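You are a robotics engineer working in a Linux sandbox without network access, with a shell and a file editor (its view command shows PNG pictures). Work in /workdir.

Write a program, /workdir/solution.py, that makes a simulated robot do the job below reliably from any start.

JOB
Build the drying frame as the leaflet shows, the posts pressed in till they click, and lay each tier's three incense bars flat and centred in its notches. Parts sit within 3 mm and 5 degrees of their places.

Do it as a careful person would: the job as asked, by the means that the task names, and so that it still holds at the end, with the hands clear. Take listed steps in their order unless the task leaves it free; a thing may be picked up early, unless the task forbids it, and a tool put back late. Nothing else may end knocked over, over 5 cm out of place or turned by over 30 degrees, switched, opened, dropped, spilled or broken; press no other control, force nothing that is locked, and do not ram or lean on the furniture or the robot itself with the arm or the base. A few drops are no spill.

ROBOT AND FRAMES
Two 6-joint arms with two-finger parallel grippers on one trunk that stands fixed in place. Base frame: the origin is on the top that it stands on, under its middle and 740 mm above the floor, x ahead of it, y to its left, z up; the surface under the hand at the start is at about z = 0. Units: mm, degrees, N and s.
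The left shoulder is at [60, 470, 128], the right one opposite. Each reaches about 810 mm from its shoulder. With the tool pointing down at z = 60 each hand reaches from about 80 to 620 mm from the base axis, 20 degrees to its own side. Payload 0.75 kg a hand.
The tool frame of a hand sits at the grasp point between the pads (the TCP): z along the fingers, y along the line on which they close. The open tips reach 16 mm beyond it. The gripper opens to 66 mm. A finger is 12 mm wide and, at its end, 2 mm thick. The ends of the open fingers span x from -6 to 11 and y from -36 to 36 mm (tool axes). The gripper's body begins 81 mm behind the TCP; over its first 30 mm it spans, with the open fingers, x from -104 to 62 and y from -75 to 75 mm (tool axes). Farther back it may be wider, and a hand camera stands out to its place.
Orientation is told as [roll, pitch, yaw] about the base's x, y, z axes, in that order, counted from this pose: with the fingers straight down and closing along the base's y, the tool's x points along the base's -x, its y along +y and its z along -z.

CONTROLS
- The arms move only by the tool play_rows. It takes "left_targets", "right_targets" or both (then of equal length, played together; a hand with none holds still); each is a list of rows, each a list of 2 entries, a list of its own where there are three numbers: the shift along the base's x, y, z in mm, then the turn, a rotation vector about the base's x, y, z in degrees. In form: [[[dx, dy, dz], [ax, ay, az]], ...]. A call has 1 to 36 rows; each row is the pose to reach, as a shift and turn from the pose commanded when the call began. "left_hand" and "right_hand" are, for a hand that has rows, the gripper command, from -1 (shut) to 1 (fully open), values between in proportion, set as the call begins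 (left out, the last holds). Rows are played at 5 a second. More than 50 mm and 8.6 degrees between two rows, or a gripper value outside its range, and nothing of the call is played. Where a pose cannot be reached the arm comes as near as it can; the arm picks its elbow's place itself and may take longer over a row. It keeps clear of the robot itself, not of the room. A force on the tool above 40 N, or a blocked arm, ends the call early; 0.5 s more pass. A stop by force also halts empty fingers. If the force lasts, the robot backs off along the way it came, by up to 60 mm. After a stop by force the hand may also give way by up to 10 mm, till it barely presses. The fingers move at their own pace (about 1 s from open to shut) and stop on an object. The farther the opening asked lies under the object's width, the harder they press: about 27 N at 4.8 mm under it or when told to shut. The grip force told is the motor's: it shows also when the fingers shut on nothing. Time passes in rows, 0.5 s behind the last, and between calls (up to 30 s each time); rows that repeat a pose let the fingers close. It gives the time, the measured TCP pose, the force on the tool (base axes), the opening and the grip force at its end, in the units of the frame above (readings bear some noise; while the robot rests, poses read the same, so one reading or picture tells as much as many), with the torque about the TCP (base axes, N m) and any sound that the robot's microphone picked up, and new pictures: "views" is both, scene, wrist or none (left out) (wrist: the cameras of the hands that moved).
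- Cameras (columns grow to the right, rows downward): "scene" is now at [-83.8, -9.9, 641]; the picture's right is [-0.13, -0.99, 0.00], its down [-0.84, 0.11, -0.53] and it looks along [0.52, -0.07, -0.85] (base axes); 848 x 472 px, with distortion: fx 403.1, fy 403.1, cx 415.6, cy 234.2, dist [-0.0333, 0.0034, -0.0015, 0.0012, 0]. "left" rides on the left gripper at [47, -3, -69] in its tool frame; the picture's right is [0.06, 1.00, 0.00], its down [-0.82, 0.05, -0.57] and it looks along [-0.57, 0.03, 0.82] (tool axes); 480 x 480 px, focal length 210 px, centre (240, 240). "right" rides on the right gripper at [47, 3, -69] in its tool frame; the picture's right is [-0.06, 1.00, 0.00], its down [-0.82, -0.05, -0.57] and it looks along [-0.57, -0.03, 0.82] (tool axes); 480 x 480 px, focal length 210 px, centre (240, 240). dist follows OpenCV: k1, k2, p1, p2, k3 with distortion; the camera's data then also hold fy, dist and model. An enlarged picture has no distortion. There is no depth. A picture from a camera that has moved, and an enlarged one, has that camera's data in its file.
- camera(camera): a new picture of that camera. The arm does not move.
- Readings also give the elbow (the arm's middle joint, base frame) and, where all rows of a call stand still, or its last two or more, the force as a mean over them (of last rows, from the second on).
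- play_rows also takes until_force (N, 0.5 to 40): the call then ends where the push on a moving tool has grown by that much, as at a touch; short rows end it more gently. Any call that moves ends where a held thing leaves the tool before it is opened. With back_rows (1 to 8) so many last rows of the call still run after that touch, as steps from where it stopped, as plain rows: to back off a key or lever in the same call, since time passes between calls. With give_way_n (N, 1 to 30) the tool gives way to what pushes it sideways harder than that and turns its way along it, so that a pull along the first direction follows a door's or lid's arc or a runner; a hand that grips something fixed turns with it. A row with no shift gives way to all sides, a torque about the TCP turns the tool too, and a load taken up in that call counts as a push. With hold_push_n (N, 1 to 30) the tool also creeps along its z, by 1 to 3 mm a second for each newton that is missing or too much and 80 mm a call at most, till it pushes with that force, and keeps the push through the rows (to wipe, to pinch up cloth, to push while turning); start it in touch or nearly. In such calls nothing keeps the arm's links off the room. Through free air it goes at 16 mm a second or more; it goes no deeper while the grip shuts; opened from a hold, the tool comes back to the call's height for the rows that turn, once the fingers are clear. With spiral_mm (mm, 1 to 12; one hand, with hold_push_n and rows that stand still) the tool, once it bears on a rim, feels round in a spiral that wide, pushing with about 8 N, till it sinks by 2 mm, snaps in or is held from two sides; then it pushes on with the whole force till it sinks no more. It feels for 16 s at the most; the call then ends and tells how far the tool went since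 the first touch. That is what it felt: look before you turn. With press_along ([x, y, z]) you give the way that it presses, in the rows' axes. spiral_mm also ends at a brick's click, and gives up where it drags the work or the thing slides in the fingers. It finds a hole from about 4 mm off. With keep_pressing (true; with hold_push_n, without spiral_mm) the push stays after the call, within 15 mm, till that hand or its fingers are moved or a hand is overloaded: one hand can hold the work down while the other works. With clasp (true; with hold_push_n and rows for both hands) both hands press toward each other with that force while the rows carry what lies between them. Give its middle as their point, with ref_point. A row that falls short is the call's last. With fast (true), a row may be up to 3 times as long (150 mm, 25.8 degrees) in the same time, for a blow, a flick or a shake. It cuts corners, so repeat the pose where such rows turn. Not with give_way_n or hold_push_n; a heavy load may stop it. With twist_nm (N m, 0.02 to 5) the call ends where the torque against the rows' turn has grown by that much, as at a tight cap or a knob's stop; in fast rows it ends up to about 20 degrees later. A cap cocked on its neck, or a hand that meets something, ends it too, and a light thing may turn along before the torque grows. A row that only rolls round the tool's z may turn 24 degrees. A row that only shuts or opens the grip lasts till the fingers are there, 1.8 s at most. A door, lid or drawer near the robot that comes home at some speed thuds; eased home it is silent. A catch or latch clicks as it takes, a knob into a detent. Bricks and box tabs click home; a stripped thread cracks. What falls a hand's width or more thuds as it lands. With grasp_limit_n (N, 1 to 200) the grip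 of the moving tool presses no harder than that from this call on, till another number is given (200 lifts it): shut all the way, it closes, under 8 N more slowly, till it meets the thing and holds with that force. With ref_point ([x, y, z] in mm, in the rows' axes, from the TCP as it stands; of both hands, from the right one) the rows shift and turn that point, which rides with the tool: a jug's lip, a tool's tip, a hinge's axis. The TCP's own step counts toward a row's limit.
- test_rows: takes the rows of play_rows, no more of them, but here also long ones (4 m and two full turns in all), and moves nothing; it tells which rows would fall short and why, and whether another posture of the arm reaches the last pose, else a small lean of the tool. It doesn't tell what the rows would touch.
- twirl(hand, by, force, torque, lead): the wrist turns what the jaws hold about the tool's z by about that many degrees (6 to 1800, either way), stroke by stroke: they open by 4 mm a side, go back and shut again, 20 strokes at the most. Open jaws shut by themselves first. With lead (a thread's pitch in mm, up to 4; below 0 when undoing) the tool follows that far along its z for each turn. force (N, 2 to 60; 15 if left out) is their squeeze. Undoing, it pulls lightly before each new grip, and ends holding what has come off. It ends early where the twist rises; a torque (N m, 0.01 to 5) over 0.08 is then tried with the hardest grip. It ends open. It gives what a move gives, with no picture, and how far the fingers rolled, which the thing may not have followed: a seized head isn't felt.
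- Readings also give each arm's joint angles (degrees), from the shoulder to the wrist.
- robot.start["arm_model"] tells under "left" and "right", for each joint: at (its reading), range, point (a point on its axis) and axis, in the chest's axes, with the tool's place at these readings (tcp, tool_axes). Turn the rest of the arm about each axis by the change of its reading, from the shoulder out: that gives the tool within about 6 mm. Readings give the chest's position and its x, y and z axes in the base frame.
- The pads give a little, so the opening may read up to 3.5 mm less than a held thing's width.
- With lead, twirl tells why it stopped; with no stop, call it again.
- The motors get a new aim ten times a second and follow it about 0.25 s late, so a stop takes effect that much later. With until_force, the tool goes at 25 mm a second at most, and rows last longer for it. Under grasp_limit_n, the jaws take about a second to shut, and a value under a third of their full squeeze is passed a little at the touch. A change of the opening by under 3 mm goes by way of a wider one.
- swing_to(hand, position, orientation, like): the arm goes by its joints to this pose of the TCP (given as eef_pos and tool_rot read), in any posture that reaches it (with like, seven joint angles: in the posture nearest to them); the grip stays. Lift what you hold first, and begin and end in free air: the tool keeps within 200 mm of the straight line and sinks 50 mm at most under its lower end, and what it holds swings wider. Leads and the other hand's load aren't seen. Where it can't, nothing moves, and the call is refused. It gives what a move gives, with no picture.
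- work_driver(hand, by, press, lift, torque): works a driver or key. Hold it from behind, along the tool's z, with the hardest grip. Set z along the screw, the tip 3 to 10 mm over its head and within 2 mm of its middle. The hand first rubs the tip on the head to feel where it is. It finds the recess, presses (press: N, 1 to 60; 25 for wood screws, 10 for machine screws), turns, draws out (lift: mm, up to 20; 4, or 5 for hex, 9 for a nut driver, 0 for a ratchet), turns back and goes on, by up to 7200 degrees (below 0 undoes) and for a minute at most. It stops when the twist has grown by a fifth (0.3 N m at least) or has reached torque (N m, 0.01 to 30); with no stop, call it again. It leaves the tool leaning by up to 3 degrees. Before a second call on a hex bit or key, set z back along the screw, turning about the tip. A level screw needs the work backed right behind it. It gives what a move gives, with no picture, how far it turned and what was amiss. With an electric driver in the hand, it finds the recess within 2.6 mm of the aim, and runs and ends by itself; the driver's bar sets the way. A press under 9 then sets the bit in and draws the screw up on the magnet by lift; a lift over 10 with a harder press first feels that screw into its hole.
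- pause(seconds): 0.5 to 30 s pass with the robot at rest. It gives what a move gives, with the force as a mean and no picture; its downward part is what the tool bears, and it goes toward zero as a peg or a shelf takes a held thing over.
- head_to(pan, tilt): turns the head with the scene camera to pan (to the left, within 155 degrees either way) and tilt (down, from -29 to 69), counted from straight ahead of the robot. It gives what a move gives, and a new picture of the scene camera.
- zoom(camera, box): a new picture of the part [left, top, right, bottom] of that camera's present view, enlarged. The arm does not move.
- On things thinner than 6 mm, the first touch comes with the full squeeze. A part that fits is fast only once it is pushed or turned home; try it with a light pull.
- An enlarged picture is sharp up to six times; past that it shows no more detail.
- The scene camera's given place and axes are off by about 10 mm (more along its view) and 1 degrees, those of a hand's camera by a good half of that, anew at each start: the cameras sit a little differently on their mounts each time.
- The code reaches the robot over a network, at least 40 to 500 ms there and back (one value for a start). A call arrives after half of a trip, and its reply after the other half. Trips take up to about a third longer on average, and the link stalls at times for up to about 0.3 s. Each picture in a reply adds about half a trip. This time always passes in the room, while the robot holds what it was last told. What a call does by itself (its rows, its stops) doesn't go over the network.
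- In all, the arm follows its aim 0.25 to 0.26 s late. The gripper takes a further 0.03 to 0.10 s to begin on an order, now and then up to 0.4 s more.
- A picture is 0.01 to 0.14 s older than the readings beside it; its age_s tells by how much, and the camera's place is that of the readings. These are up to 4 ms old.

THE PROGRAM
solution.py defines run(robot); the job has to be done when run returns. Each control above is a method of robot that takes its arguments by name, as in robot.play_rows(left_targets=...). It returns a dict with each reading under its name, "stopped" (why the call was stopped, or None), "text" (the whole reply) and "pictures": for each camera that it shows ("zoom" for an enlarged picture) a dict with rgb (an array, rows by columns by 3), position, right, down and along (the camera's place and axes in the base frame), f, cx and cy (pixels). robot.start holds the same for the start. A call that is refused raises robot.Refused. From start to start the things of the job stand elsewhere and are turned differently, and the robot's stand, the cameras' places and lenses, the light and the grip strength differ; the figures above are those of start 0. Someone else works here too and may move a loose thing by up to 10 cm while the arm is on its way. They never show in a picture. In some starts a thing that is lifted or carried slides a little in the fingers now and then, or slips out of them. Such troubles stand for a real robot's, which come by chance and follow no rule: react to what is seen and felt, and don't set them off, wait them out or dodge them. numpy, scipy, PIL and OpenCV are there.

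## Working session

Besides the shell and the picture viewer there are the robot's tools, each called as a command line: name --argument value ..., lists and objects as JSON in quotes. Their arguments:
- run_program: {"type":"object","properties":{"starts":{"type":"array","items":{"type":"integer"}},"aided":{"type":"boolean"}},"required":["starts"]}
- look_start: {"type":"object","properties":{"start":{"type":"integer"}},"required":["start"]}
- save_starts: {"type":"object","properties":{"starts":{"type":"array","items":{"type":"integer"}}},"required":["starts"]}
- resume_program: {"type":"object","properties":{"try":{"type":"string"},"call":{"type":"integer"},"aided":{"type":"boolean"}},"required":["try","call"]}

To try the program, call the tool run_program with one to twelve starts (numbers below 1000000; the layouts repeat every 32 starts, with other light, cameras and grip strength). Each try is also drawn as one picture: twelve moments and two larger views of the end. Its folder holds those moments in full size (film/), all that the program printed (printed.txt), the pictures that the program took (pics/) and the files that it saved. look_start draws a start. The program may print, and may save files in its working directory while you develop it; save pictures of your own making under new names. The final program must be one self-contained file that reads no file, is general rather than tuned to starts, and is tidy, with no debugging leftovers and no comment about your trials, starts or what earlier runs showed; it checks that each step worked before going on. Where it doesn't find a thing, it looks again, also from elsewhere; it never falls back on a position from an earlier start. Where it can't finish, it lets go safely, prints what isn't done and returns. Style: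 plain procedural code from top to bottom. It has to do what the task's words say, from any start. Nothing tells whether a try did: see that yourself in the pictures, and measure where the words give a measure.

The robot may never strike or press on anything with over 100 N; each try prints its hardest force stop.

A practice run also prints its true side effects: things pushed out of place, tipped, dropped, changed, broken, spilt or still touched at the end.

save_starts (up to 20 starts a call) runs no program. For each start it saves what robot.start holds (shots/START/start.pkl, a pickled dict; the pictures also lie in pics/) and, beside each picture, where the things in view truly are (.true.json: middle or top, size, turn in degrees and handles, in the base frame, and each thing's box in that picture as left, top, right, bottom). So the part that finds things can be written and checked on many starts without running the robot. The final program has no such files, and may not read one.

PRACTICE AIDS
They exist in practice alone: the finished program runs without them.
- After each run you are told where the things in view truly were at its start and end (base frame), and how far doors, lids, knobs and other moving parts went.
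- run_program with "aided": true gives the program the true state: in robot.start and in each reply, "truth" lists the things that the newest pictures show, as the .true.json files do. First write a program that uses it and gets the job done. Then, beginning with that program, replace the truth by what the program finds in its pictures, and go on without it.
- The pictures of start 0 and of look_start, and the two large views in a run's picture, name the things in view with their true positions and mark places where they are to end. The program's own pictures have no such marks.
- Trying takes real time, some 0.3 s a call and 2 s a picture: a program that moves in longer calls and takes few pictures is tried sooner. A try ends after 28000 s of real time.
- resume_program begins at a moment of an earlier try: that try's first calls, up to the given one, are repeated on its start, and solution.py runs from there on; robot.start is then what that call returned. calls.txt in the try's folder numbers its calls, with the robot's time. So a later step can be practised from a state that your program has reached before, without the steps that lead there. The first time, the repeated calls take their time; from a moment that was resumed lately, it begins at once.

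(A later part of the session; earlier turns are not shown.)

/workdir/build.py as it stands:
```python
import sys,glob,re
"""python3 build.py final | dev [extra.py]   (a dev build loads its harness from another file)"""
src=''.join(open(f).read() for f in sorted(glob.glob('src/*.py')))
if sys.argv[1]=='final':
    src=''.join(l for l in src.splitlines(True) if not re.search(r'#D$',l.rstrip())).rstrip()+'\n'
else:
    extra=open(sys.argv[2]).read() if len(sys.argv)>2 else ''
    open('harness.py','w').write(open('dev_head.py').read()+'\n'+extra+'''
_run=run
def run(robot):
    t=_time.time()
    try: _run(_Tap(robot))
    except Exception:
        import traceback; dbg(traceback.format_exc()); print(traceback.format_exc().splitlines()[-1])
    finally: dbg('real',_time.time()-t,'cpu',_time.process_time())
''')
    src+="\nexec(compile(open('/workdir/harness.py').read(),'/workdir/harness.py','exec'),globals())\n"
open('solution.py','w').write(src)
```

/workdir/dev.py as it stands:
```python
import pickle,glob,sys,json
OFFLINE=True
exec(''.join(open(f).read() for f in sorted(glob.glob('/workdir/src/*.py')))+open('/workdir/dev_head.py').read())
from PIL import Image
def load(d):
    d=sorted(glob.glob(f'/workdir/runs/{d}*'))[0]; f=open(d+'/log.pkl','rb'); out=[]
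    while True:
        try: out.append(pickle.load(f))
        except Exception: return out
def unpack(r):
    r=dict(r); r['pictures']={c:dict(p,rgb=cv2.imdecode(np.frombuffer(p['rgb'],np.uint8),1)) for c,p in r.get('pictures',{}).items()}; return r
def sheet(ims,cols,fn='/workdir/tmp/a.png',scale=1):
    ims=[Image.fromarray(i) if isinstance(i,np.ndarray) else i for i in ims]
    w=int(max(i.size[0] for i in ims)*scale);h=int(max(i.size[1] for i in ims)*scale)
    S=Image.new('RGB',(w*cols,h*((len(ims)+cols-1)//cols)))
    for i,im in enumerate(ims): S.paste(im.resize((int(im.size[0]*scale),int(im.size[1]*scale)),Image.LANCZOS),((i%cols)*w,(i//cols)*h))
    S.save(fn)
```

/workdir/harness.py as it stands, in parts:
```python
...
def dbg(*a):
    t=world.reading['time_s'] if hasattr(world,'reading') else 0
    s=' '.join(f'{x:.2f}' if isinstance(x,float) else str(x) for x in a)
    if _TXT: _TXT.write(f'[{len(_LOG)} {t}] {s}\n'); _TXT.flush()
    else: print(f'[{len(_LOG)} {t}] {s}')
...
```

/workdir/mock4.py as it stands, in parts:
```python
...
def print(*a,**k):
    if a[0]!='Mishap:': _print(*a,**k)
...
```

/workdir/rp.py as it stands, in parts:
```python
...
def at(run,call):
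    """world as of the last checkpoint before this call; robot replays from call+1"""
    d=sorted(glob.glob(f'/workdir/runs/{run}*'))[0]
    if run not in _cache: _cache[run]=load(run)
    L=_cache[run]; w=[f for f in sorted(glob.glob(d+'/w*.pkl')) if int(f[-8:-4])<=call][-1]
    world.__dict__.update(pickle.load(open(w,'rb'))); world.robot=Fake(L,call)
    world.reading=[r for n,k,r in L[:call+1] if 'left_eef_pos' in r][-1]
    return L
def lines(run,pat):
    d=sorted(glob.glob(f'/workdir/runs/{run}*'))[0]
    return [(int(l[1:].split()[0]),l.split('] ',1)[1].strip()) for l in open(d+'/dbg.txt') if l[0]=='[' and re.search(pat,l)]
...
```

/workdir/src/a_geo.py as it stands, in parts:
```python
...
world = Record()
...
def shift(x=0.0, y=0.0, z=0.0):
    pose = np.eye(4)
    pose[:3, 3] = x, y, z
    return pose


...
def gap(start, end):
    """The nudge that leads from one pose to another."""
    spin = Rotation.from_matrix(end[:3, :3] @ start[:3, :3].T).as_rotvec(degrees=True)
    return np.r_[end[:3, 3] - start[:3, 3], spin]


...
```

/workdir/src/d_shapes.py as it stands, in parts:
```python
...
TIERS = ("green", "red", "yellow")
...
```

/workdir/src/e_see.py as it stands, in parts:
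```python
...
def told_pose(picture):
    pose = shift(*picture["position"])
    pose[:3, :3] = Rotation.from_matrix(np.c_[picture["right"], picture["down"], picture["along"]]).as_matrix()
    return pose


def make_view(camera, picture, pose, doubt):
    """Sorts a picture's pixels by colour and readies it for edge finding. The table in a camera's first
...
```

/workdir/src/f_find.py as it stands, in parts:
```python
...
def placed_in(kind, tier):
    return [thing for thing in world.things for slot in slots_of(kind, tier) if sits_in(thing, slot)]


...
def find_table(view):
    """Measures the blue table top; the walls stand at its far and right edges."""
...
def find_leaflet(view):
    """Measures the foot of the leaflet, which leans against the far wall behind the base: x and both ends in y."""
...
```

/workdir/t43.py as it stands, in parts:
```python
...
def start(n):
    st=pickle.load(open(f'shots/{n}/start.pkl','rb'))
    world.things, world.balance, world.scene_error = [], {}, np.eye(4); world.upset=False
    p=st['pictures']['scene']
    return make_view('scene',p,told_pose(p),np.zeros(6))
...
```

```bash
cd /workdir; cat src/f_find.py
```

```text
# ---------------------------------------------------------------- finding the things

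NEEDED = {"base": 1, "holder": 1, "post": 4, "rail": 6, "green": 3, "red": 3, "yellow": 3}
STEPS = {("post", 0): "the posts",
         ("rail", 0): "the lowest rails", ("green", 0): "the green bars",
         ("rail", 1): "the middle rails", ("red", 1): "the red bars",
         ("rail", 2): "the top rails", ("yellow", 2): "the yellow bars"}
HOLDER_SEATS = [shift(x, 0, 51) @ turn("y", -90) for x in (-69.75, -23.25, 23.25, 69.75)]
ROLLS = {"rail": (0, 90, -90, 180), **{colour: (0, 90) for colour in TIERS}}
CELL = 3.5
PLAN = np.stack(np.meshgrid(np.arange(-190, 820, CELL), np.arange(-680, 680, CELL), indexing="ij"), -1)


def things_of(kind):
    return [thing for thing in world.things if thing.kind == kind]


def parts_of(things):
    return [(SHAPES[thing.kind], thing.pose) for thing in things]


def without(things, *left_out):
    return [thing for thing in things if not any(thing is other for other in left_out)]


def corners_of(part, pose):
    return carry(pose, CORNERS * part.size / 2)


def spine_of(part, pose):
    return carry(pose, np.outer(np.linspace(-0.46, 0.46, 24), [part.size[0], 0, 0]))


def roll_of(kind, pose):
    """By how much a part has rolled off its proper side."""
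    return max(ROLLS.get(kind, (0,)), key=lambda roll: (pose @ turn("x", -roll))[2, 2])


def rolled_size(part, roll):
    return np.abs(turn("x", roll)[:3, :3] @ part.size)


def stands(thing):
    return abs(thing.pose[2, 0]) > 0.9


def lies_flat(kind, pose):
    """Whether both ends of a part rest on the table."""
    length, _, height = rolled_size(SHAPES[kind], roll_of(kind, pose))
    return pose[2, 3] + abs(pose[2, 0]) * length / 2 < height / 2 + 6


def laid_flat(kind, pose):
    roll = roll_of(kind, pose)
    return shift(*pose[:2, 3], rolled_size(SHAPES[kind], roll)[2] / 2) @ turn("z", heading(pose)) @ turn("x", roll)


def lies_awry(thing):
    if thing.kind == "post":
        return not any(norm((thing.pose - holder.pose @ seat)[:3, 3]) < 15
                       for holder in things_of("holder") for seat in HOLDER_SEATS)
    return roll_of(thing.kind, thing.pose) != 0 or not lies_flat(thing.kind, thing.pose)


def level_doubt(pose, slide, spin, rise=0.0, tilt=0.0):
    """A doubt given along the table's axes, turned into the frame of the pose."""
    return np.kron(np.eye(2), pose[:3, :3].T) * [slide, slide, rise, tilt, tilt, spin]


def levelled(view, found, model):
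    """The pose found, slid along the line of sight to the height of the model pose and given its tilt."""
    eye = view.eye.pose[:3, 3]
    ray = found[:3, 3] - eye
    pose = turn("z", gap(model, found)[5]) @ model
    pose[:3, 3] = eye + ray * (model[2, 3] - eye[2]) / ray[2]
    return pose


def seen_at(view, image, points, pose, outside=0.0):
    pixels = project(view, points, pose).astype(np.float32)
    return cv2.remap(image, pixels, None, cv2.INTER_LINEAR, borderValue=outside)


def from_above(view, mask, height, outside=0.0):
    """A mask of the picture as it lies on the plan of the table, at that height."""
    points = np.dstack([PLAN, np.zeros(PLAN.shape[:2])])
    return seen_at(view, mask.astype(np.float32), points, shift(z=height), outside)


def covered_by(view, parts):
    mask = np.zeros(view.size[::-1], np.uint8)
    for part, pose in parts:
        corners = corners_of(part, pose)
        if ((corners - view.eye.pose[:3, 3]) @ view.eye.pose[:3, 2]).min() > 5:
            cv2.fillConvexPoly(mask, cv2.convexHull(project(view, corners).round().astype(np.int32)), 1)
    return cv2.dilate(mask, np.ones((3, 3))) > 0


def filled(view, part, pose, others):
    """How much of the part's length has its colour in the picture, and how much of that length is in sight."""
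    spine = spine_of(part, pose)
    pixels = project(view, spine)[None]
    free = ((pixels[0] > 0) & (pixels[0] < view.size - 1)).all(1)
    free &= ~hidden(view.eye.pose[:3, 3], spine, blocks_of(parts_of(others)))
    free &= colour_at(view, view.layers, COLOURS.index("robot"), pixels)[0] < 0.5
    own = colour_at(view, view.layers, COLOURS.index(part.colour), pixels)[0] > 0.4
    return own[free].sum() / max(free.sum(), 1), free.mean()


def relief(margin):
    """How high the things that can bear a part stand over the plan of the table, all widened by the margin."""
    heights = np.zeros(PLAN.shape[:2], np.float32)
    bearers = blocks_of(parts_of([thing for thing in world.things if not stands(thing)]))
    boxes = [carry(pose, CORNERS * (half + [margin, margin, 1])) for pose, half in bearers]
    for corners in sorted(boxes, key=lambda corners: corners[:, 2].max()):
        cells = ((corners[:, :2] - PLAN[0, 0]) / CELL).round().astype(np.int32)
        cv2.fillConvexPoly(heights, cv2.convexHull(cells[:, ::-1].copy()), corners[:, 2].max())
    return heights


def resting_poses(heights, points, angle, length, height):
    """How a rod with that heading comes to rest on a relief, with its middle over each of the points."""
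    level, along = turn("z", angle), np.linspace(-length / 2, length / 2, 16 if heights.any() else 2)
    half = len(along) // 2
    cells = (points[:, None] + np.outer(along, level[:2, 0]) - PLAN[0, 0]) / CELL
    below = sample(heights, cells[..., ::-1])
    slopes = (below[:, None, half:] - below[:, :half, None]) / (along[half:] - along[:half, None])
    middles = (below[:, :half, None] - slopes * along[:half, None]).reshape(len(points), -1)
    pitch = np.arctan(slopes.reshape(len(points), -1)[np.arange(len(points)), middles.argmax(1)])
    poses = level @ turn("y", -np.degrees(pitch))
    poses[:, :3, 3] = np.c_[points, middles.max(1) + height / 2 / np.cos(pitch)]
    return poses


def likely_places(view, part, roll, count):
    """The resting poses in which the most unexplained colour lies in the shape of the part."""
    length, width, height = rolled_size(part, roll)
    heights, known = relief(min(width / 2 - 3, 10)), parts_of(world.things)
    own = view.masks[part.colour] & ~covered_by(view, [each for each in known if each[0].colour == part.colour])
    unseen = (view.masks["robot"] | covered_by(view, known)) & ~own
    highest, possible = cv2.dilate(heights, np.ones((41, 41))), False
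    for level in (0, 12, 30, 60, 90) if world.upset else (0,):
        near = cv2.dilate(from_above(view, own, level + height / 2) * world.table, np.ones((15, 15))) > 0.5
        possible |= near & (level <= highest) & (from_above(view, own | unseen, level + height / 2, outside=1) > 0.5)
    points = np.dstack([PLAN, heights * world.upset])[possible & (world.table > 0)]
    points = points[::len(points) // 5000 + 1]
    if not len(points):
        return []
    along, across = (np.linspace(-1, 1, min(int(side / 14) + 2, 11)) for side in (length, width))
    inside = np.array([(u * (length / 2 - 4), v * (width / 2 - 4), 0) for u in along for v in across])
    around = np.array([(u, v, 0) for u in along for v in (-1, 1)] + [(u, v / 2, 0) for u in (-1, 1) for v in across])
    around = around * (np.array([length, width, 0]) / 2 + height / 2 + 5)
    own, evidence = own.astype(np.float32), (own + 0.3 * unseen).astype(np.float32)
    best, poses, places = np.zeros(len(points)), np.zeros((len(points), 4, 4)), []
    trials = [resting_poses(heights * world.upset, points[:, :2], angle, length, height) for angle in range(0, 180, 4)]
    if world.upset and part is SHAPES["post"]:
        trials.append(np.array([shift(x, y, z + length / 2) @ STANDING for x, y, z in points]))
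    for resting in trials:
        scores = seen_at(view, evidence, inside, resting, 0.3).mean(1) - seen_at(view, own, around, resting).mean(1)
        poses[scores > best], best = resting[scores > best], np.maximum(best, scores)
    while len(places) < count and best.max() > 0.42:
        top = poses[np.argmax(best)]
        places.append(top @ turn("x", roll))
        best[(np.abs(carry(inv(top), poses[:, :3, 3])) < [0.8 * length, width, 8]).all(1)] = 0
    return places


def test_place(view, kind, pose, doubt, others):
    """Fits a thing near a pose. Its score is high only if both its edges and its colour are there."""
    if kind == "holder":
        return test_holder(view, pose, doubt, others)
    body = guess(pose, doubt, [(SHAPES[kind], np.eye(4))])
    fit([view], [body], parts_of(others))
    colour, body.in_sight = filled(view, SHAPES[kind], body.pose, others)
    body.score = body.match[0] * colour ** 2
    return body


def test_holder(view, pose, doubt, others):
    """The holder is dark and partly hidden by its posts, so these are fitted with it and its colour decides."""
    parts = [(SHAPES["holder"], np.eye(4))] + [(SHAPES["post"], seat) for seat in HOLDER_SEATS]
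    others = [thing for thing in others if thing.kind != "post"]
    bodies = [guess(pose @ shift(slide * norm(doubt[0])), doubt, parts) for slide in (0, -2, 2, -4, 4)]
    for body in bodies:
        fit([view], [body], parts_of(others))
    body = max(bodies, key=lambda each: each.match[0])
    top = [filled(view, SHAPES["holder"], body.pose @ shift(0, side, 12), others) for side in (-15, 15)]
    body.score, body.in_sight = max(top)
    return body


def overlaps(kind, pose, things):
    """Whether a thing in this pose would lie within one of the others."""
    spine = spine_of(SHAPES[kind], pose)
    return any((np.abs(carry(inv(thing.pose), spine)) < SHAPES[thing.kind].size / 2).all(1).mean() > 0.25
               for thing in things)


def add_thing(kind, pose, slot=None):
    world.things.append(Record(kind=kind, pose=pose, slot=slot, foot_known=pose[2, 0] > 0.9))


def forget(thing):
    world.things = without(world.things, thing)


def lacking(kind):
    return NEEDED[kind] - len(things_of(kind))


def sits_in(thing, slot):
    return thing.slot is not None and norm((thing.slot - slot)[:3, 3]) < 1


def placed_in(kind, tier):
    return [thing for thing in world.things for slot in slots_of(kind, tier) if sits_in(thing, slot)]


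def free_slots(kind, tier):
    return [slot for slot in slots_of(kind, tier) if not any(sits_in(thing, slot) for thing in world.things)]


def steps_left():
    return [step for step in STEPS if free_slots(*step)]


def find_seated_posts(view):
    """Looks for posts in the holder and, after a mishap, for one that has dropped into a hole of the base."""
    seats = [holder.pose @ seat for holder in things_of("holder") for seat in HOLDER_SEATS]
    seats += [shift(z=3) @ world.base.pose @ slot for slot in free_slots("post", 0) if world.upset]
    for pose in seats:
        if lacking("post") and not overlaps("post", pose, world.things):
            body = test_place(view, "post", pose, level_doubt(pose, 2, 0, 0.5, 1 + 2 * world.upset), world.things)
            dbg("seat", body.pose[:3, 3], body.match, body.score, body.in_sight)  #D
            if body.score > 0.3:
                add_thing("post", body.pose)


def test_threaded(view, slot, others):
    """The best fit of a rail that hangs on its posts, at any height over its slot."""
    home = world.base.pose @ slot
    bodies = [test_place(view, "rail", home, level_doubt(home, 0.7, 0.4, 1, 0.5), others)]
    bodies += [test_place(view, "rail", shift(z=height) @ home, level_doubt(home, 0.7, 0.4, 4, 2.5), others)
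               for height in np.arange(6, entry_height("rail", slot) + 6, 12)]
    return max(bodies, key=lambda body: body.score + 0.1 * (body is bodies[0]))


def find_threaded_rails(view):
    """Looks for a rail that has dropped onto its posts."""
    due = [slot for kind, tier in steps_left()[:1] if kind == "rail" for slot in free_slots(kind, tier)]
    for slot in due if lacking("rail") else []:
        body = test_threaded(view, slot, world.things)
        dbg("threaded", body.pose[:3, 3], body.match, body.score, body.in_sight)  #D
        if lacking("rail") and body.score > 0.65:
            add_thing("rail", world.base.pose @ slot, slot)


def sight_doubt(view, pose):
    """The doubt that one picture leaves about a part: in depth, in tilt toward the camera, and in roll."""
    ray = unit((inv(pose) @ view.eye.pose)[:3, 3])
    ways = np.c_[np.r_[12 * ray, 0, 0, 0], np.r_[0, 0, 0, 12 * unit(np.cross(ray, [1, 0, 0]))],
                 np.diag([6, 0.7, 0.7, 8, 0.7, 0.7])]
    return np.linalg.cholesky(ways @ ways.T)


def second_view(kind, pose, first):
    """A hand's view of a part, some 50 degrees round it from the first view; None if there is none."""
    def bearing(eye):
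        _, side, up = (turn("z", -heading(pose)) @ (eye - pose)[:, 3])[:3]
        return np.degrees(np.arctan2(side, up))

    wanted = bearing(first.eye.pose) - 50 * np.sign(bearing(first.eye.pose))
    spine, blocks, options = spine_of(SHAPES[kind], pose), blocks_of(parts_of(world.things)), []
    for arm in [arm for arm in world.arms if not arm.load]:
        for q in viewpoints(arm, pose[:3, 3], 170) + viewpoints(arm, pose[:3, 3], 230):
            eye = tool_at(arm, q) @ arm.mount
            cost = abs(bearing(eye) - wanted) + 50 * hidden(eye[:3, 3], spine, blocks).mean()
            cost += norm(q - arm.rest) / 10 + norm((eye - pose)[:, 3]) / 6 + world.random.uniform(0, 10)
            options.append((cost, arm, tool_at(arm, q)))
    if not options:
        return None
    _, arm, viewpoint = min(options, key=lambda each: each[0])
    set_grip(arm, 66)
    go_to(arm, viewpoint)
    view = hand_view(arm)
    park(arm)
    return tied(view, kind, pose)


def tied(view, kind, pose):
    """Sets a camera's place by the things that lie around a part."""
    landmarks = frame_things() + [thing for thing in loose_things() if not lies_awry(thing)]
    view.eye = guess(view.eye.pose, [2, 2, 2, 0.2, 0.2, 0.2])
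    fit([view], [guess(np.eye(4), np.zeros(6), parts_of(landmarks))], [(SHAPES[kind], pose)], sought=[])
    dbg("tied", view.eye.doubt @ view.eye.steps)  #D
    view.eye = guess(view.eye.pose, np.zeros(6))
    return view


def triangulate(kind, pose, first, second):
    """Fits to both views a part that the first one shows in this pose."""
    others = frame_things() + loose_things()
    body = guess(pose, sight_doubt(first, pose), [(SHAPES[kind], np.eye(4))])
    fit([first], [body], parts_of(others), sought=[], reaches=(8, 4))
    fit([second, first], [body], parts_of(others))
    colour = filled(second, SHAPES[kind], body.pose, others)[0]
    body.score = body.match.mean() * colour ** 2 + 0.03 * (roll_of(kind, pose) == 0) + 0.03 * lies_flat(kind, body.pose)
    dbg("two views", roll_of(kind, pose), body.pose[:3, 3], heading(body.pose), body.pose[2, :2], body.match, body.shown, body.score)  #D
    snap(f"two{int(100 * body.score)}_", [second, first], [body])  #D
    return body


def sightings(view, kind):
    """The (score, pose) in which one view shows parts of a kind, best first. They lie on the table or,
    after a mishap, any way up and on other things."""
    found = []
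    for roll in ROLLS.get(kind, (0,)) if world.upset else (0,):
        for pose in likely_places(view, SHAPES[kind], roll, lacking(kind) + 3):
            flat = lies_flat(kind, pose)
            body = test_place(view, kind, pose, level_doubt(pose, 5, 3, 8, 0.5 if flat else 6), world.things)
            dbg("place", kind, roll, flat, body.pose[:3, 3], heading(body.pose), body.pose[2, 0], body.match, body.score, body.in_sight)  #D
            if body.score > 0.4 if world.upset else min(body.score, body.in_sight) > 0.5:
                found.append((body.score + 0.03 * flat, levelled(view, body.pose, pose) if flat else body.pose))
    return sorted(found, key=lambda each: -each[0])


def examine(kind, pose, score, first):
    """One picture tells little about how a fallen part lies, so a second one has to bear it out."""
    second = second_view(kind, pose, first)
    body, upright = Record(pose=pose, score=score - 0.1), pose @ turn("x", -roll_of(kind, pose))
    if second:
        bodies = [triangulate(kind, upright @ turn("x", roll), first, second) for roll in ROLLS.get(kind, (0,))]
        bodies += [triangulate(kind, other, second, first) for _, other in sightings(second, kind)[:4]]
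        body = max(bodies, key=lambda each: each.score)
    if body.score < min(0.8, 0.85 - 0.04 * world.mishaps):
        world.mirages.append(Record(kind=kind, pose=pose))
    elif lies_flat(kind, body.pose):
        add_thing(kind, levelled(first, body.pose, laid_flat(kind, body.pose)))
    else:
        add_thing(kind, body.pose)


def find_lying(view, kind):
    for score, pose in sightings(view, kind) if lacking(kind) else []:
        if lacking(kind) and not overlaps(kind, pose, world.things + world.mirages):
            if world.upset and kind != "holder":
                examine(kind, pose, score, view)
            else:
                add_thing(kind, pose)


def find_missing(view):
    """Adds the things that the view shows and that are not known yet."""
    find_lying(view, "base")
    find_lying(view, "holder")
    find_seated_posts(view)
    if world.upset:
        find_threaded_rails(view)
    for kind in ("rail", *TIERS, "post"):
        find_lying(view, kind)


def frame_things():
    return [world.base] + [thing for thing in world.things if thing.slot is not None]


def loose_things():
    return without(world.things, *frame_things(), *[arm.load for arm in world.arms])


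def frame_parts():
    """The frame as far as it is built, in the frame of its base. The bars are too lumpy to go by."""
    return [(part, inv(world.base.pose) @ pose) for part, pose in parts_of(without(frame_things(), *laid_bars()))]


def laid_bars():
    return [thing for thing in frame_things() if thing.kind in TIERS]


def move_frame(pose):
    world.base.pose = pose
    for thing in frame_things()[1:]:
        thing.pose = pose @ thing.slot


def locate_frame(view, others):
    """Follows the frame if it has slid a little on the table."""
    frame = guess(world.base.pose, [3, 3, 0, 0, 0, 1], frame_parts())
    fit([view], [frame], others)
    dbg("frame", frame.doubt @ frame.steps, frame.match)  #D
    if frame.match[0] < 0.5:
        raise Trouble("the frame is not where it was")
    move_frame(frame.pose)


def find_frame(view):
    """Looks for the frame where it was and all around."""
    frames = [guess(world.base.pose, [3, 3, 0, 0, 0, 1], frame_parts())]
    frames += [guess(world.base.pose @ shift(x, y), [22, 22, 0, 0, 0, 10], frame_parts())
               for x in (0, -35, 35, -70, 70, -105, 105) for y in (0, -50, 50, -100, 100)]
    for tried, frame in enumerate(frames, 1):
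        fit([view], [frame], parts_of(laid_bars()))
        if frame.match[0] > 0.75:
            break
    frame = max(frames[:tried], key=lambda frame: frame.match[0])
    dbg("find frame", tried, gap(world.base.pose, frame.pose), frame.match)  #D
    if frame.match[0] < 0.5:
        raise Trouble("the frame is not in sight")
    move_frame(frame.pose)


def forget_moved(view):
    """Follows the loose things that have shifted a little, and forgets those that have left their places."""
    for thing in loose_things():
        doubt = level_doubt(thing.pose, 2, 1, 3, 0.5)
        body = test_place(view, thing.kind, thing.pose, doubt, without(world.things, thing))
        if body.in_sight > 0.3 and body.score < (0.3 if thing.kind == "post" else 0.45):
            dbg("gone", thing.kind, thing.pose[:3, 3], body.score, body.in_sight)  #D
            forget(thing)
        elif min(body.score, body.match[0]) > 0.7 and norm((body.pose - thing.pose)[:3, 3]) > 3:
            thing.pose = levelled(view, body.pose, thing.pose)


def find_table(view):
    """Measures the blue table top; the walls stand at its far and right edges."""
    blue = PLAN[cv2.morphologyEx(from_above(view, view.masks["table"], 0), cv2.MORPH_OPEN, np.ones((9, 9))) > 0.5]
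    if len(blue) < 5000:
        raise Trouble("the table is not in sight")
    low, high = np.percentile(blue, [0.1, 99.9], axis=0)
    world.far, world.right = high[0], min(low[1], -585)
    world.table = ((PLAN > low + 15) & (PLAN < high - 15)).all(-1).astype(np.float32)


def find_leaflet(view):
    """Measures the foot of the leaflet, which leans against the far wall behind the base: x and both ends in y."""
    x, y = world.base.pose[:2, 3]
    paper = from_above(view, ~np.any(list(view.masks.values()), 0), 0)
    paper = cv2.morphologyEx(paper, cv2.MORPH_OPEN, np.ones((3, 3))) > 0.5
    paper &= (PLAN[..., 0] > x + 95) & (PLAN[..., 0] < world.far - 100) & (np.abs(PLAN[..., 1] - y) < 330)
    patches = cv2.connectedComponents(paper.astype(np.uint8))[1]
    cells = PLAN[paper & (patches == np.bincount(patches[paper], minlength=1).argmax())]
    foot, low, high = world.far - 205, y - 270, y + 270
    if len(cells) > 300:
        foot = np.percentile(cells[:, 0], 1) - 3
        low, high = np.percentile(cells[cells[:, 0] < foot + 48, 1], [1, 99])
        low, high = min(low - 8, high - 420), max(high + 8, low + 420)
    world.leaflet = foot, low, high
    world.table[(PLAN[..., 0] > foot + 10) & (low < PLAN[..., 1]) & (PLAN[..., 1] < high)] = 0
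```

```bash
cd /workdir; cat rp.py; cat > t60.py <<'EOF'
exec(open('rp.py').read())
for run in sys.argv[1:]:
    c=lines(run,' room ')[-1][0]; L=at(run,200); n,k,r=L[c]; p=unpack(r)['pictures']['zoom']
    v=make_view('scene',p,told_pose(p)@world.scene_error,np.zeros(6))
    old=world.leaflet
    find_table(v); find_leaflet(v)
    print(run, np.round(old), np.round(world.leaflet), world.base.pose[:2,3].round(), round(world.far))
EOF
python3 t60.py 025_start13 025_start16 025_start17 025_start18 025_start19 025_start4 2>&1 | tail -8
```

```text
exec(open('/workdir/dev.py').read())
import os,re
class Fake:
    Refused=Exception
    def __init__(s,L,i): s.L=L; s.i=i
    def __getattr__(s,n):
        def call(**k):
            s.i+=1; assert s.L[s.i][0]==n,(s.L[s.i][0],n,s.i); return unpack(s.L[s.i][2])
        return call
_cache={}
def at(run,call):
    """world as of the last checkpoint before this call; robot replays from call+1"""
    d=sorted(glob.glob(f'/workdir/runs/{run}*'))[0]
    if run not in _cache: _cache[run]=load(run)
    L=_cache[run]; w=[f for f in sorted(glob.glob(d+'/w*.pkl')) if int(f[-8:-4])<=call][-1]
    world.__dict__.update(pickle.load(open(w,'rb'))); world.robot=Fake(L,call)
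    world.reading=[r for n,k,r in L[:call+1] if 'left_eef_pos' in r][-1]
    return L
def lines(run,pat):
    d=sorted(glob.glob(f'/workdir/runs/{run}*'))[0]
    return [(int(l[1:].split()[0]),l.split('] ',1)[1].strip()) for l in open(d+'/dbg.txt') if l[0]=='[' and re.search(pat,l)]
def view_at(run,call):
    L=at(run,call); n,k,r=L[call]; r=unpack(r); c,p=list(r['pictures'].items())[0]
    if c=='zoom': return make_view('scene',p,told_pose(p)@world.scene_error,np.zeros(6)),None
    arm=[a for a in world.arms if a.name==c][0]
    return make_view(c,p,tool(arm)@arm.mount,np.zeros(6)),arm
025_start13 [ 558. -261.  182.] [ 557. -261.  182.] [440. -72.] 758
025_start16 [ 437. -254.  186.] [ 437. -254.  186.] [316. -48.] 646
025_start17 [ 493. -194.  248.] [ 493. -194.  248.] [380.   4.] 696
025_start18 [ 538. -310.  284.] [ 538. -310.  130.] [420. -30.] 752
025_start19 [ 374. -152.  298.] [ 374. -152.  298.] [263.   0.] 604
025_start4 [ 538. -275.  168.] [ 538. -275.  168.] [417. -37.] 748
```

```bash
cd /workdir; cat dev_head.py; cat inject.py; cat tmp/exp.py; ls runs/025_start4 | grep -v '^v\|^w'
```

```text
# ---- development harness
import pickle as _pickle, time as _time
np.set_printoptions(precision=2, suppress=True, linewidth=200)
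_LOG=[]; _TXT=open('dbg.txt','w') if not globals().get('OFFLINE') else None
def dbg(*a):
    t=world.reading['time_s'] if hasattr(world,'reading') else 0
    s=' '.join(f'{x:.2f}' if isinstance(x,float) else str(x) for x in a)
    if _TXT: _TXT.write(f'[{len(_LOG)} {t}] {s}\n'); _TXT.flush()
    else: print(f'[{len(_LOG)} {t}] {s}')
class _Tap:
    def __init__(s,r):
        s.r=r; s.start=r.start; s.Refused=r.Refused; s.f=open('log.pkl','wb'); s.put('start',{},r.start)
    def put(s,n,k,r):
        r=dict(r); r['pictures']={c:dict(p,rgb=cv2.imencode('.png',p['rgb'],[cv2.IMWRITE_PNG_COMPRESSION,1])[1].tobytes()) for c,p in r.get('pictures',{}).items()}
        _pickle.dump((n,k,r),s.f); s.f.flush()
    def __getattr__(s,n):
        def call(**k):
            try: r=getattr(s.r,n)(**k)
            except s.Refused as e:
                _LOG.append(n); s.put(n,k,{'refused':str(e)}); dbg('REFUSED',n,str(e)[:300]); raise
            _LOG.append(n); s.put(n,k,r)
            if r.get('stopped'): dbg('STOPPED',r['stopped'])
            if r.get('heard'): dbg('SOUND',r['heard'])
            return r
        return call
def paint(view,bodies,v=0,scale=1):
    im=cv2.resize(view.rgb,None,fx=scale,fy=scale,interpolation=cv2.INTER_CUBIC)
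    for b in bodies:
        if v in getattr(b,'dots',{}):
            for u,g in zip(*b.dots[v]):
                u=(u+.5)*scale-.5; cv2.circle(im,(int(u[0]*8),int(u[1]*8)),6,(0,255,0) if g else (255,0,255),-1,cv2.LINE_AA,3)
    return im
def snap(name,views,bodies):
    if globals().get('OFFLINE'): SNAPS.extend(paint(v,bodies,i,1) for i,v in enumerate(views)); return
    for i,v in enumerate(views): cv2.imwrite(f'v{len(_LOG):04d}_{name}{i}.jpg',paint(v,bodies,i,1)[...,::-1],[cv2.IMWRITE_JPEG_QUALITY,92])
SNAPS=[]
def checkpoint(*a):
    if globals().get('OFFLINE'): return
    d={k:v for k,v in world.__dict__.items() if k not in('robot','shots','reading')}
    d['scene']=Record(**{k:v for k,v in world.scene.__dict__.items() if k in('eye','f','centre','size')})
    _pickle.dump(d,open(f'w{len(_LOG):04d}.pkl','wb'))
if not globals().get('OFFLINE'):
    _wake_up,_get_bearings=wake_up,get_bearings
    def wake_up(robot):
        if not globals().get('RESUME'): return _wake_up(robot)
        world.__dict__.update(_pickle.load(open(RESUME,'rb'))); world.robot=robot; world.reading=robot.start
        _LOG.extend([0]*int(RESUME[-8:-4])); world.reading=robot.pause(seconds=0.5)
    def get_bearings():
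        if not globals().get('RESUME'): _get_bearings()
# ---- practice only: lets parts fall on purpose
DROP_P=globals().get('DROP_P',0.5); STOP_AFTER=globals().get('STOP_AFTER',None); SEED=globals().get('SEED',0); DROP_MAX=globals().get('DROP_MAX',2)
_inj=Record(rng=None,armed=None,count={})
_pick0,_run_path0,_aim0,_adv0=pick,run_path,aim,advance
def _drop(arm,onward=None):
    _inj.armed=None; rng=_inj.rng; thing=arm.load
    if onward is not None and rng.random()<0.5:
        for _ in range(10):
            T=nudged(tool(arm),np.r_[0,0,rng.uniform(0,25),rng.normal(size=2)*16,0]); line=tool_line(arm,tool(arm),T)
            if room_along(arm,line,opening(arm),obstacles(arm),load_of(arm)).min()>8: follow(arm,line); onward=None; break
    dbg('INJECT',thing.kind,(tool(arm)@arm.in_hand)[:3,3],(tool(arm)@arm.in_hand)[2,:3])
    arm.load=None; poses=[arm.command]*2
    if onward is not None and len(onward): poses=[nudged(arm.command,gap(tool(arm),T)) for T in tool_at(arm,onward[1::2][:3])] or poses
    play(arm,poses,**{arm.name+'_hand':float((opening(arm)+8)/33-1)})
    play(arm,[arm.command]*2); set_grip(arm,0); arm.load=thing; play(arm,[arm.command]*3)
    dbg('INJECT still held')
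def pick(plan):
    _pick0(plan)
    if _inj.rng is None: _inj.rng=np.random.default_rng(int(abs(world.robot.start['left_eef_pos'][0])*10)+SEED)
    _inj.armed=None
    if plan.in_frame and _inj.count.get(_inj.step,0)<DROP_MAX and _inj.rng.random()<(DROP_P(*_inj.step) if callable(DROP_P) else DROP_P):
        _inj.count[_inj.step]=_inj.count.get(_inj.step,0)+1
        _inj.armed=_inj.rng.choice(['carry','hover','lift'],p=[.8,.13,.07])
        if _inj.armed=='lift': _drop(plan.arm)
def run_path(arm,path,step=30.0):
    if arm.load and _inj.armed=='carry' and step==30 and len(path)>4:
        k=int(_inj.rng.uniform(0.05,1)*len(path))+1
        _run_path0(arm,path[:k]); _drop(arm,path[k:]); path=path[k-1:]
    _run_path0(arm,path,step)
def aim(arm,slot):
    if _inj.armed is not None: _drop(arm)
    return _aim0(arm,slot)
def advance():
    _inj.step=(steps_left() or [None])[0]
    if _inj.step and STOP_AFTER is not None and (_inj.step[1]>STOP_AFTER if STOP_AFTER>=0 else _inj.step[0]!='post'): return True
    return _adv0()
_e=Record(n=0,drag=False)
_place1,_plan_next1,_pick1=place,plan_next,pick
def place(arm,slot):
    _e.n+=1; dbg('EXP place',_e.n)
    if _e.n==1:
        arm.in_hand=arm.in_hand@turn('z',180); raise Trouble('EXP pretend no click')
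    if _e.n==2: arm.load.foot_known=False
    if len(placed_in('post',0))==3 and not _e.drag:
        _e.drag=1; put_aside(arm); return
    return _place1(arm,slot)
def plan_next(due,slots):
    if _e.drag in(1,2):
        _e.drag+=1; return None
    return _plan_next1(due,slots)
calls.txt
dbg.txt
film
film.png
log.pkl
pics
printed.txt
solution.py
```

```bash
cd /workdir; cat src/c_move.py src/g_plan.py
```

```text
# ---------------------------------------------------------------- moving soft arms

# A joint rests at its command + bias + sag * torque - (friction + drag * |torque|) * way of its last move.
LAG = np.array([[0, 0.2, 0, 0, 0, 0], [0, 0.14, 0.15, 0.3, 0.3, 0], [0.3, 0.18, 0.1, 0.2, 0.08, 0.35],
                [0, 0.07, 0.08, 0, 0, 0]]).T
LAG_DOUBT = np.array([[0.2, 0.4, 0.5, 0.25, 0.25, 0.3], [0.01, 0.05, 0.05, 0.3, 0.3, 0.01],
                      [0.08, 0.2, 0.15, 0.1, 0.08, 0.15], [0, 0.03, 0.03, 0, 0, 0]]).T
STIFFNESS = np.radians([260, 260, 260, 60, 80, 40])
EMPTY = 5.0


def new_arm(name):
    arm = Record(name=name, shoulder=np.array([60.0, 470.0 * SIDES[name], 128.0]), offsets=np.zeros(6),
                 lag=LAG.copy(), lag_doubt=np.array([np.diag(row ** 2) for row in LAG_DOUBT]), load=None,
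                 adrift=False)
    arm.command = tool_at(arm, read_joints(arm) - LAG[:, 1] * weight_torques(arm, read_joints(arm)))
    return arm


def joints(arm):
    """The true joint angles."""
    return read_joints(arm) + arm.offsets


def tool(arm):
    return tool_at(arm, joints(arm))


def opening(arm):
    return world.reading[arm.name + "_width"]


def play(arm, poses, **options):
    """Sends commanded poses as rows. Returns why they were stopped, or None."""
    steps = []
    for before, pose in zip([arm.command, *poses], poses):
        way = gap(before, pose)
        count = int(max(norm(way[:3]) / 45, norm(way[3:]) / 8)) + 1
        steps += [nudged(before, way * part / count) for part in range(1, count + 1)]
    for first in range(0, len(steps), 36):
        batch = steps[first:first + 36]
        rows = [gap(arm.command, pose).reshape(2, 3).tolist() for pose in batch]
        world.reading = world.robot.play_rows(**{arm.name + "_targets": rows}, **options)
        world.snapped |= "snap" in str(world.reading.get("heard"))
        arm.adrift |= bool(world.reading["stopped"])
        arm.command = resting_command(arm) if world.reading["stopped"] else batch[-1]
        if arm.load and opening(arm) < EMPTY:
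            raise Trouble(f"the {arm.load.kind} has slipped out")
        if world.reading["stopped"]:
            return world.reading["stopped"]
    return None


def set_grip(arm, width, **options):
    play(arm, [arm.command], **{arm.name + "_hand": float(np.clip(width / 33 - 1, -1, 1))}, **options)


def lag_terms(arm, q, way):
    torques = weight_torques(arm, q)
    return np.c_[np.ones(6), torques, -way, -way * np.abs(torques)]


def command_for(arm, q, way):
    """The joint command that brings the joints to q against their weight and friction."""
    return q - arm.offsets - (arm.lag * lag_terms(arm, q, way)).sum(1)


def resting_command(arm):
    """The command under which the joints rest where they are. After a stop it is known in no other way."""
    return tool_at(arm, command_for(arm, joints(arm), np.zeros(6)))


def learn_lag(arm, q, way, travel):
    """Updates the lag model with how far the joints have come to rest from q."""
    miss, terms = np.clip(joints(arm) - q, -1, 1), lag_terms(arm, q, way)
    for joint in np.flatnonzero(way):
        doubt, row = arm.lag_doubt[joint], terms[joint]
        doubt += np.diag([0.02, 0, 0.008, 0]) ** 2 * (1 + travel / 40)
        gain = doubt @ row / (row @ doubt @ row + 0.18 ** 2)
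        arm.lag[joint] += gain * miss[joint]
        arm.lag[joint, 2:] = arm.lag[joint, 2:].clip(0, 1)
        doubt -= np.outer(gain, row @ doubt)


def row_lengths(poses, step):
    """How many rows each step between poses needs."""
    cosine = (np.einsum("nij,nij->n", poses[1:, :3, :3], poses[:-1, :3, :3]) - 1) / 2
    return np.maximum(norm(np.diff(poses[:, :3, 3], axis=0), axis=1) / step,
                      np.degrees(np.arccos(np.clip(cosine, -1, 1))) / 6)


def follow(arm, path, step=30.0, free=True):
    """Runs along a path of joint angles, eases in to its end and lets the joints rest there."""
    path = np.vstack([joints(arm), path])
    poses = tool_at(arm, path)
    done = np.r_[0, np.cumsum(row_lengths(poses, step) + 1e-6)]
    left = np.r_[0, np.cumsum(np.minimum(0.08 * 2.0 ** np.arange(int(done[-1]) + 6).clip(0, 5), 1))]
    marks = done[-1] - left[left < done[-1]][::-1]
    commands, anchor, way = [], path[0], np.zeros(6)
    for q in np.array([np.interp(marks, done, column) for column in path.T]).T:
        moved = np.abs(q - anchor) > 0.015
        way, anchor = np.where(moved, np.sign(q - anchor), way), np.where(moved, q, anchor)
        commands.append(command_for(arm, q, way))
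    commands += [commands[-1], commands[-1], command_for(arm, path[-1], np.zeros(6))]
    stopped = play(arm, tool_at(arm, commands))
    if free and not stopped and arm.adrift:
        arm.command, arm.adrift = resting_command(arm), np.abs(path[-1] - path[0]).min() < 1
    elif free and not stopped:
        learn_lag(arm, path[-1], way, norm(poses[-1, :3, 3] - poses[0, :3, 3]))
    return stopped


def push_down(arm, pose, force, sway=0.0):
    """Bears down at a tool pose with about that force; with sway, it also rubs round in a circle."""
    q = joints_for(arm, pose)
    if np.isnan(q).any():
        raise Trouble("the place is out of reach")
    bend = -force * np.degrees(jacobian(arm, q)[2]) / 1000 / STIFFNESS
    command = tool_at(arm, command_for(arm, q, np.clip(bend / 0.2, -1, 1)) + bend)
    poses = [nudged(arm.command, gap(arm.command, command) * part / 3) for part in (1, 2, 3)]
    poses += [nudged(command, sway * np.array([np.cos(angle), np.sin(angle), 0, 0, 0, 0.25 * np.sin(2 * angle)]))
              for angle in np.radians(np.arange(0, 450, 30)) if sway]
    return play(arm, poses + [command] * 3)


def joint_line(start, end):
    return np.linspace(start, end, int(np.abs(end - start).max() / 2) + 2)


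def tool_line(arm, start, end):
    """Joint angles along the straight line between two tool poses."""
    way = gap(start, end)
    count = int(max(norm(way[:3]) / 8, norm(way[3:]) / 2)) + 2
    return joints_for(arm, np.array([nudged(start, way * part) for part in np.linspace(0, 1, count)]))


# ---------------------------------------------------------------- keeping clear of things

FAR_ENOUGH, TRAVEL_ROOM, WORK_ROOM = 30.0, 20.0, 3.0
# Slices of a finger: x range, thickness, z range.
FINGER = [(-4, 10, 3.7, 10, 16), (-6, 11, 6, 5, 10), (-8, 12, 8.2, 0, 5), (-13, 14, 12.5, -10, 0),
          (-22, 20, 18, -30, -10), (-32, 28, 26, -81, -30)]
# Boxes of the arm: the frame they ride on and two opposite corners.
ARM_BOXES = [(1, (-25, -36, 130), (75, 36, 315)), (2, (-30, -30, 0), (30, 30, 285)),
             (6, (-116, -24, -140), (-28, 24, -81)), (6, (-28, -76, -111), (28, 76, -81)),
             (6, (28, -13, -111), (63, 13, -68)), (6, (-38, -38, -228), (38, 38, -111))]


def box(low, high, pose=np.eye(4)):
    low, high = np.array(low, float), np.array(high, float)
    return pose @ shift(*(low + high) / 2), np.abs(high - low) / 2


def arm_boxes(arm, path, width, load=None):
    """The arm's boxes all along a path; load is a held (shape, pose in the tool frame)."""
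    frames = links(arm, np.atleast_2d(path))
    boxes = [(frame, *box(low, high)) for frame, low, high in ARM_BOXES]
    boxes += [(6, *box((x0, side * width / 2, z0), (x1, side * (width / 2 + thick), z1)))
              for side in (-1, 1) for x0, x1, thick, z0, z1 in FINGER]
    if load:
        boxes.append((6, load[1], load[0].size / 2))
    return np.stack([frames[frame] @ pose for frame, pose, _ in boxes], 1), np.array([half for *_, half in boxes])


def obstacles(arm, *left_out, extra=(), brush=(0, 0, 0)):
    """All the boxes that this arm has to keep clear of. Brush is how far along x, y and z it may graze things."""
    foot, low, high = world.leaflet
    boxes = [box((-400, -900, -50), (900, 900, -1.5 - brush[2])), box((world.far, -900, 0), (1200, 900, 900)),
             box((-400, -1000, 0), (900, world.right, 900)),
             box((0, low, 0), (80, high, 320), shift(foot) @ turn("y", 29)),
             box((-36, -36, 0), (36, 36, 800)), box((-52, -52, 0), (52, 52, 20))]
    for each in world.arms:
        x, y, z = each.shoulder
        boxes += [box((x - 92, y - 92, 0), (x + 92, y + 92, 25)), box((x - 58, y - 58, 0), (x + 58, y + 58, z + 35))]
        if each is not arm:
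            poses, halves = arm_boxes(each, each.rest, 66)
            boxes += zip(poses[0], halves)
    things = without(world.things, *[each.load for each in world.arms], *left_out)
    boxes += [(pose, (part.size / 2 - brush @ pose[:3, :3] ** 2).clip(1)) for part, pose in parts_of(things)]
    boxes += [(pose, part.size / 2) for part, pose in extra]
    return np.array([pose for pose, _ in boxes]), np.array([half for _, half in boxes])


def separation(pose_a, half_a, pose_b, half_b):
    """For pairs of boxes: the widest gap between them along any of their separating axes."""
    a, b = np.swapaxes(pose_a[:, :3, :3], 1, 2), np.swapaxes(pose_b[:, :3, :3], 1, 2)
    axes = unit(np.concatenate([a, b, np.cross(a[:, :, None], b[:, None]).reshape(-1, 9, 3) + 1e-6], 1))
    spans = np.abs(axes @ pose_a[:, :3, :3]) @ half_a[..., None] + np.abs(axes @ pose_b[:, :3, :3]) @ half_b[..., None]
    return (np.abs(axes @ (pose_b[:, :3, 3:] - pose_a[:, :3, 3:])) - spans).max((1, 2))


def room_at(arm, postures, width, around, load=None):
    """The room that the arm has in each of these postures; below zero where it cannot be."""
    postures = np.atleast_2d(postures)
    if len(postures) > 400:
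        return np.concatenate([room_at(arm, half, width, around, load) for half in np.array_split(postures, 2)])
    possible = ((postures > JOINT_LOW) & (postures < JOINT_HIGH)).all(1)
    rooms = np.full(len(postures), -1.0)
    if not possible.any():
        return rooms
    poses, halves = arm_boxes(arm, postures[possible], width, load)
    room = np.full(len(poses), FAR_ENOUGH)
    spans, other_spans = ((np.abs(p[..., :3, :3]) @ h[..., None])[..., 0] for p, h in ((poses, halves), around))
    apart = np.abs(poses[:, :, None, :3, 3] - around[0][:, :3, 3]) - spans[:, :, None] - other_spans
    point, own, other = np.nonzero(apart.max(-1) < FAR_ENOUGH)
    np.minimum.at(room, point, separation(poses[point, own], halves[own], around[0][other], around[1][other]))
    point, link, own = np.array(np.meshgrid(range(len(poses)), [0, 1], [2, 3, len(halves) - 1])).reshape(3, -1)
    np.minimum.at(room, point, 3 * separation(poses[point, link], halves[link], poses[point, own], halves[own]))
    rooms[possible] = room
    return rooms


def room_along(arm, path, width, around, load=None):
    """The room at each point of a path; there is none where the joints would have to jump."""
    smooth = np.r_[True, np.abs(np.diff(path, axis=0)).max(1) < 25]
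    return np.where(smooth, room_at(arm, path, width, around, load), -1.0)


def way_out(arm, pose, width, around, load=None):
    """A straight path from a tool pose into the open, as steep and then as short as can be; or None."""
    least = min(WORK_ROOM, room_at(arm, joints_for(arm, pose), width, around, load)[0] - 0.3)
    slopes = [(turn("z", np.arange(0, 360, 24)) @ turn("y", lean))[:, :3, 2] for lean in (12, 25, 45, 70)]
    for ways in [[np.array([0, 0, 1.0]), -pose[:3, 2]]] + slopes:
        paths = []
        for path in [tool_line(arm, pose, shift(*200 * way) @ pose) for way in ways]:
            room = room_along(arm, path, width, around, load)
            ends = np.flatnonzero((room > TRAVEL_ROOM + 2) & (np.minimum.accumulate(room) > max(least, 0)))
            if len(ends):
                paths.append((ends[0] - room[:ends[0] + 1].min(), path[:ends[0] + 1]))
        if paths:
            return min(paths, key=lambda each: each[0])[1]
    return None


def way_up(arm, width, around, load):
    """From a tight spot straight up: into the open, or as far as the arm reaches."""
    path = np.vstack([joints(arm), tool_line(arm, tool(arm), shift(z=160) @ tool(arm))[1:]])
    path = path[np.logical_and.accumulate(((path > JOINT_LOW - 3) & (path < JOINT_HIGH + 3)).all(1))]
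    if not len(path):
        return joints(arm)[None]
    clear = np.flatnonzero(room_at(arm, path, width, around, load) > TRAVEL_ROOM + 2)
    return path[:clear[0] + 1] if len(clear) else path


def way_between(arm, start, end, width, around, load=None):
    """A path through the open between two joint positions: direct, or else by way of one or two others."""
    def free(one, other):
        return room_along(arm, joint_line(one, other), width, around, load).min() >= least

    least = min(TRAVEL_ROOM, room_at(arm, start, width, around, load)[0] - 1)
    if free(start, end):
        return joint_line(start, end)
    random = np.random.default_rng(0)
    vias = start + (end - start) * random.uniform(0, 1, (600, 1))
    detours = random.normal([0, -15, 0, 0, 0, 0], [20, 20, 25, 25, 30, 40], (600, 6))
    vias += detours * random.uniform(0.2, 1.5, (600, 1))
    vias = list(vias[room_at(arm, vias, width, around, load) >= FAR_ENOUGH])
    weights = np.array([2, 2, 1.5, 1, 1, 0.7])
    vias.sort(key=lambda via: norm((via - start) * weights) + norm((via - end) * weights))
    firsts, lasts = [], []
    for via in vias:
        firsts += [via] if free(start, via) else []
        lasts += [via] if free(via, end) else []
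        for first, last in [(a, b) for a in firsts for b in lasts if a is via or b is via][::-1][:12]:
            if free(first, last):
                return np.vstack([joint_line(start, first), joint_line(first, last), joint_line(last, end)])
    raise Trouble("there is no free way for the arm")


def load_of(arm):
    return (SHAPES[arm.load.kind], arm.in_hand) if arm.load else None


def run_path(arm, path, step=30.0):
    """Follows a path that should be free, and makes sure that the arm has got to its end."""
    stopped = follow(arm, path, step)
    if stopped:
        raise Trouble(f"the {arm.name} arm was stopped: {stopped}")
    if norm(gap(tool(arm), tool_at(arm, path[-1]))[:3]) > 15:
        raise Trouble(f"the {arm.name} arm fell short")


def go_to(arm, pose):
    """Takes the tool out into the open, across, and in to the pose."""
    width, around, load = opening(arm), obstacles(arm), load_of(arm)
    leave, enter = (way_out(arm, end, width, around, load) for end in (tool(arm), pose))
    if leave is None:
        leave = way_up(arm, width, around, load)
    if enter is None:
        raise Trouble("there is no free way to that place")
    across = way_between(arm, leave[-1], enter[-1], width, around, load)
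    arm.parked = False
    if len(leave) > 3:
        run_path(arm, leave, 14)
    else:
        across = np.vstack([leave, across])
    if len(enter) > 3:
        run_path(arm, across)
        run_path(arm, enter[::-1], 14)
    else:
        run_path(arm, np.vstack([across, enter[::-1]]))


def park(*arms):
    for arm in arms:
        if not arm.parked:
            go_to(arm, tool_at(arm, arm.rest))
            arm.parked = True


def go_straight(arm, pose, step=12.0, free=True):
    """Moves the tool along a straight line. Returns by how much the pads miss their goal."""
    path = tool_line(arm, tool(arm), pose)
    if np.isnan(path).any():
        raise Trouble("the place is out of reach")
    stopped = follow(arm, path, step, free)
    if stopped:
        raise Trouble(f"the {arm.name} arm was stopped: {stopped}")
    return (carry(tool(arm), [PAD]) - carry(pose, [PAD]))[0]


def miss_of(arm, pose, points):
    """How far points that the tool carries lie from where they would at that pose; height counts half."""
    return norm((carry(tool(arm), points) - carry(pose, points)) * [1, 1, 0.5], axis=1).max()


def settle(arm, pose, points, within):
    """Brings the tool to a nearby pose, till the points that it carries are that close to their goals."""
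    for _ in range(5):
        dbg("settle", gap(pose, tool(arm)))  #D
        if miss_of(arm, pose, points) < within:
            return
        go_straight(arm, pose)
```

```bash
cd /workdir; cat > tmp/exp2.py <<'EOF'
_e=Record(rng=None,dragged=set())
_line_up1,_plan_next1,_measure1=line_up,plan_next,measure_placed
def line_up(arm,slot,height):
    if _e.rng is None: _e.rng=np.random.default_rng(int(abs(world.robot.start['left_eef_pos'][0])*10))
    if arm.load.kind in TIERS and _e.rng.random()<0.4:
        d=_e.rng.choice([-1,1])*_e.rng.uniform(3.5,6); dbg('EXP shift',arm.load.kind,d); slot=slot@shift(d)
    return _line_up1(arm,slot,height)
def measure_placed(view,thing):
    b=_measure1(view,thing)
    if thing.kind=='red' and len(placed_in('rail',2))<2 and b.score>0.3 and norm(gap(thing.pose,b.pose)[:3])<8: b.pose=thing.pose
    return b
def plan_next(due,slots):
    k=(due[0].kind,len(due))
    if k in(('green',3),('rail',3)) and k not in _e.dragged:
        _e.dragged.add(k); dbg('EXP drag'); return None
    return _plan_next1(due,slots)
EOF
python3 build.py dev tmp/exp2.py
```

```text
(no output)
```

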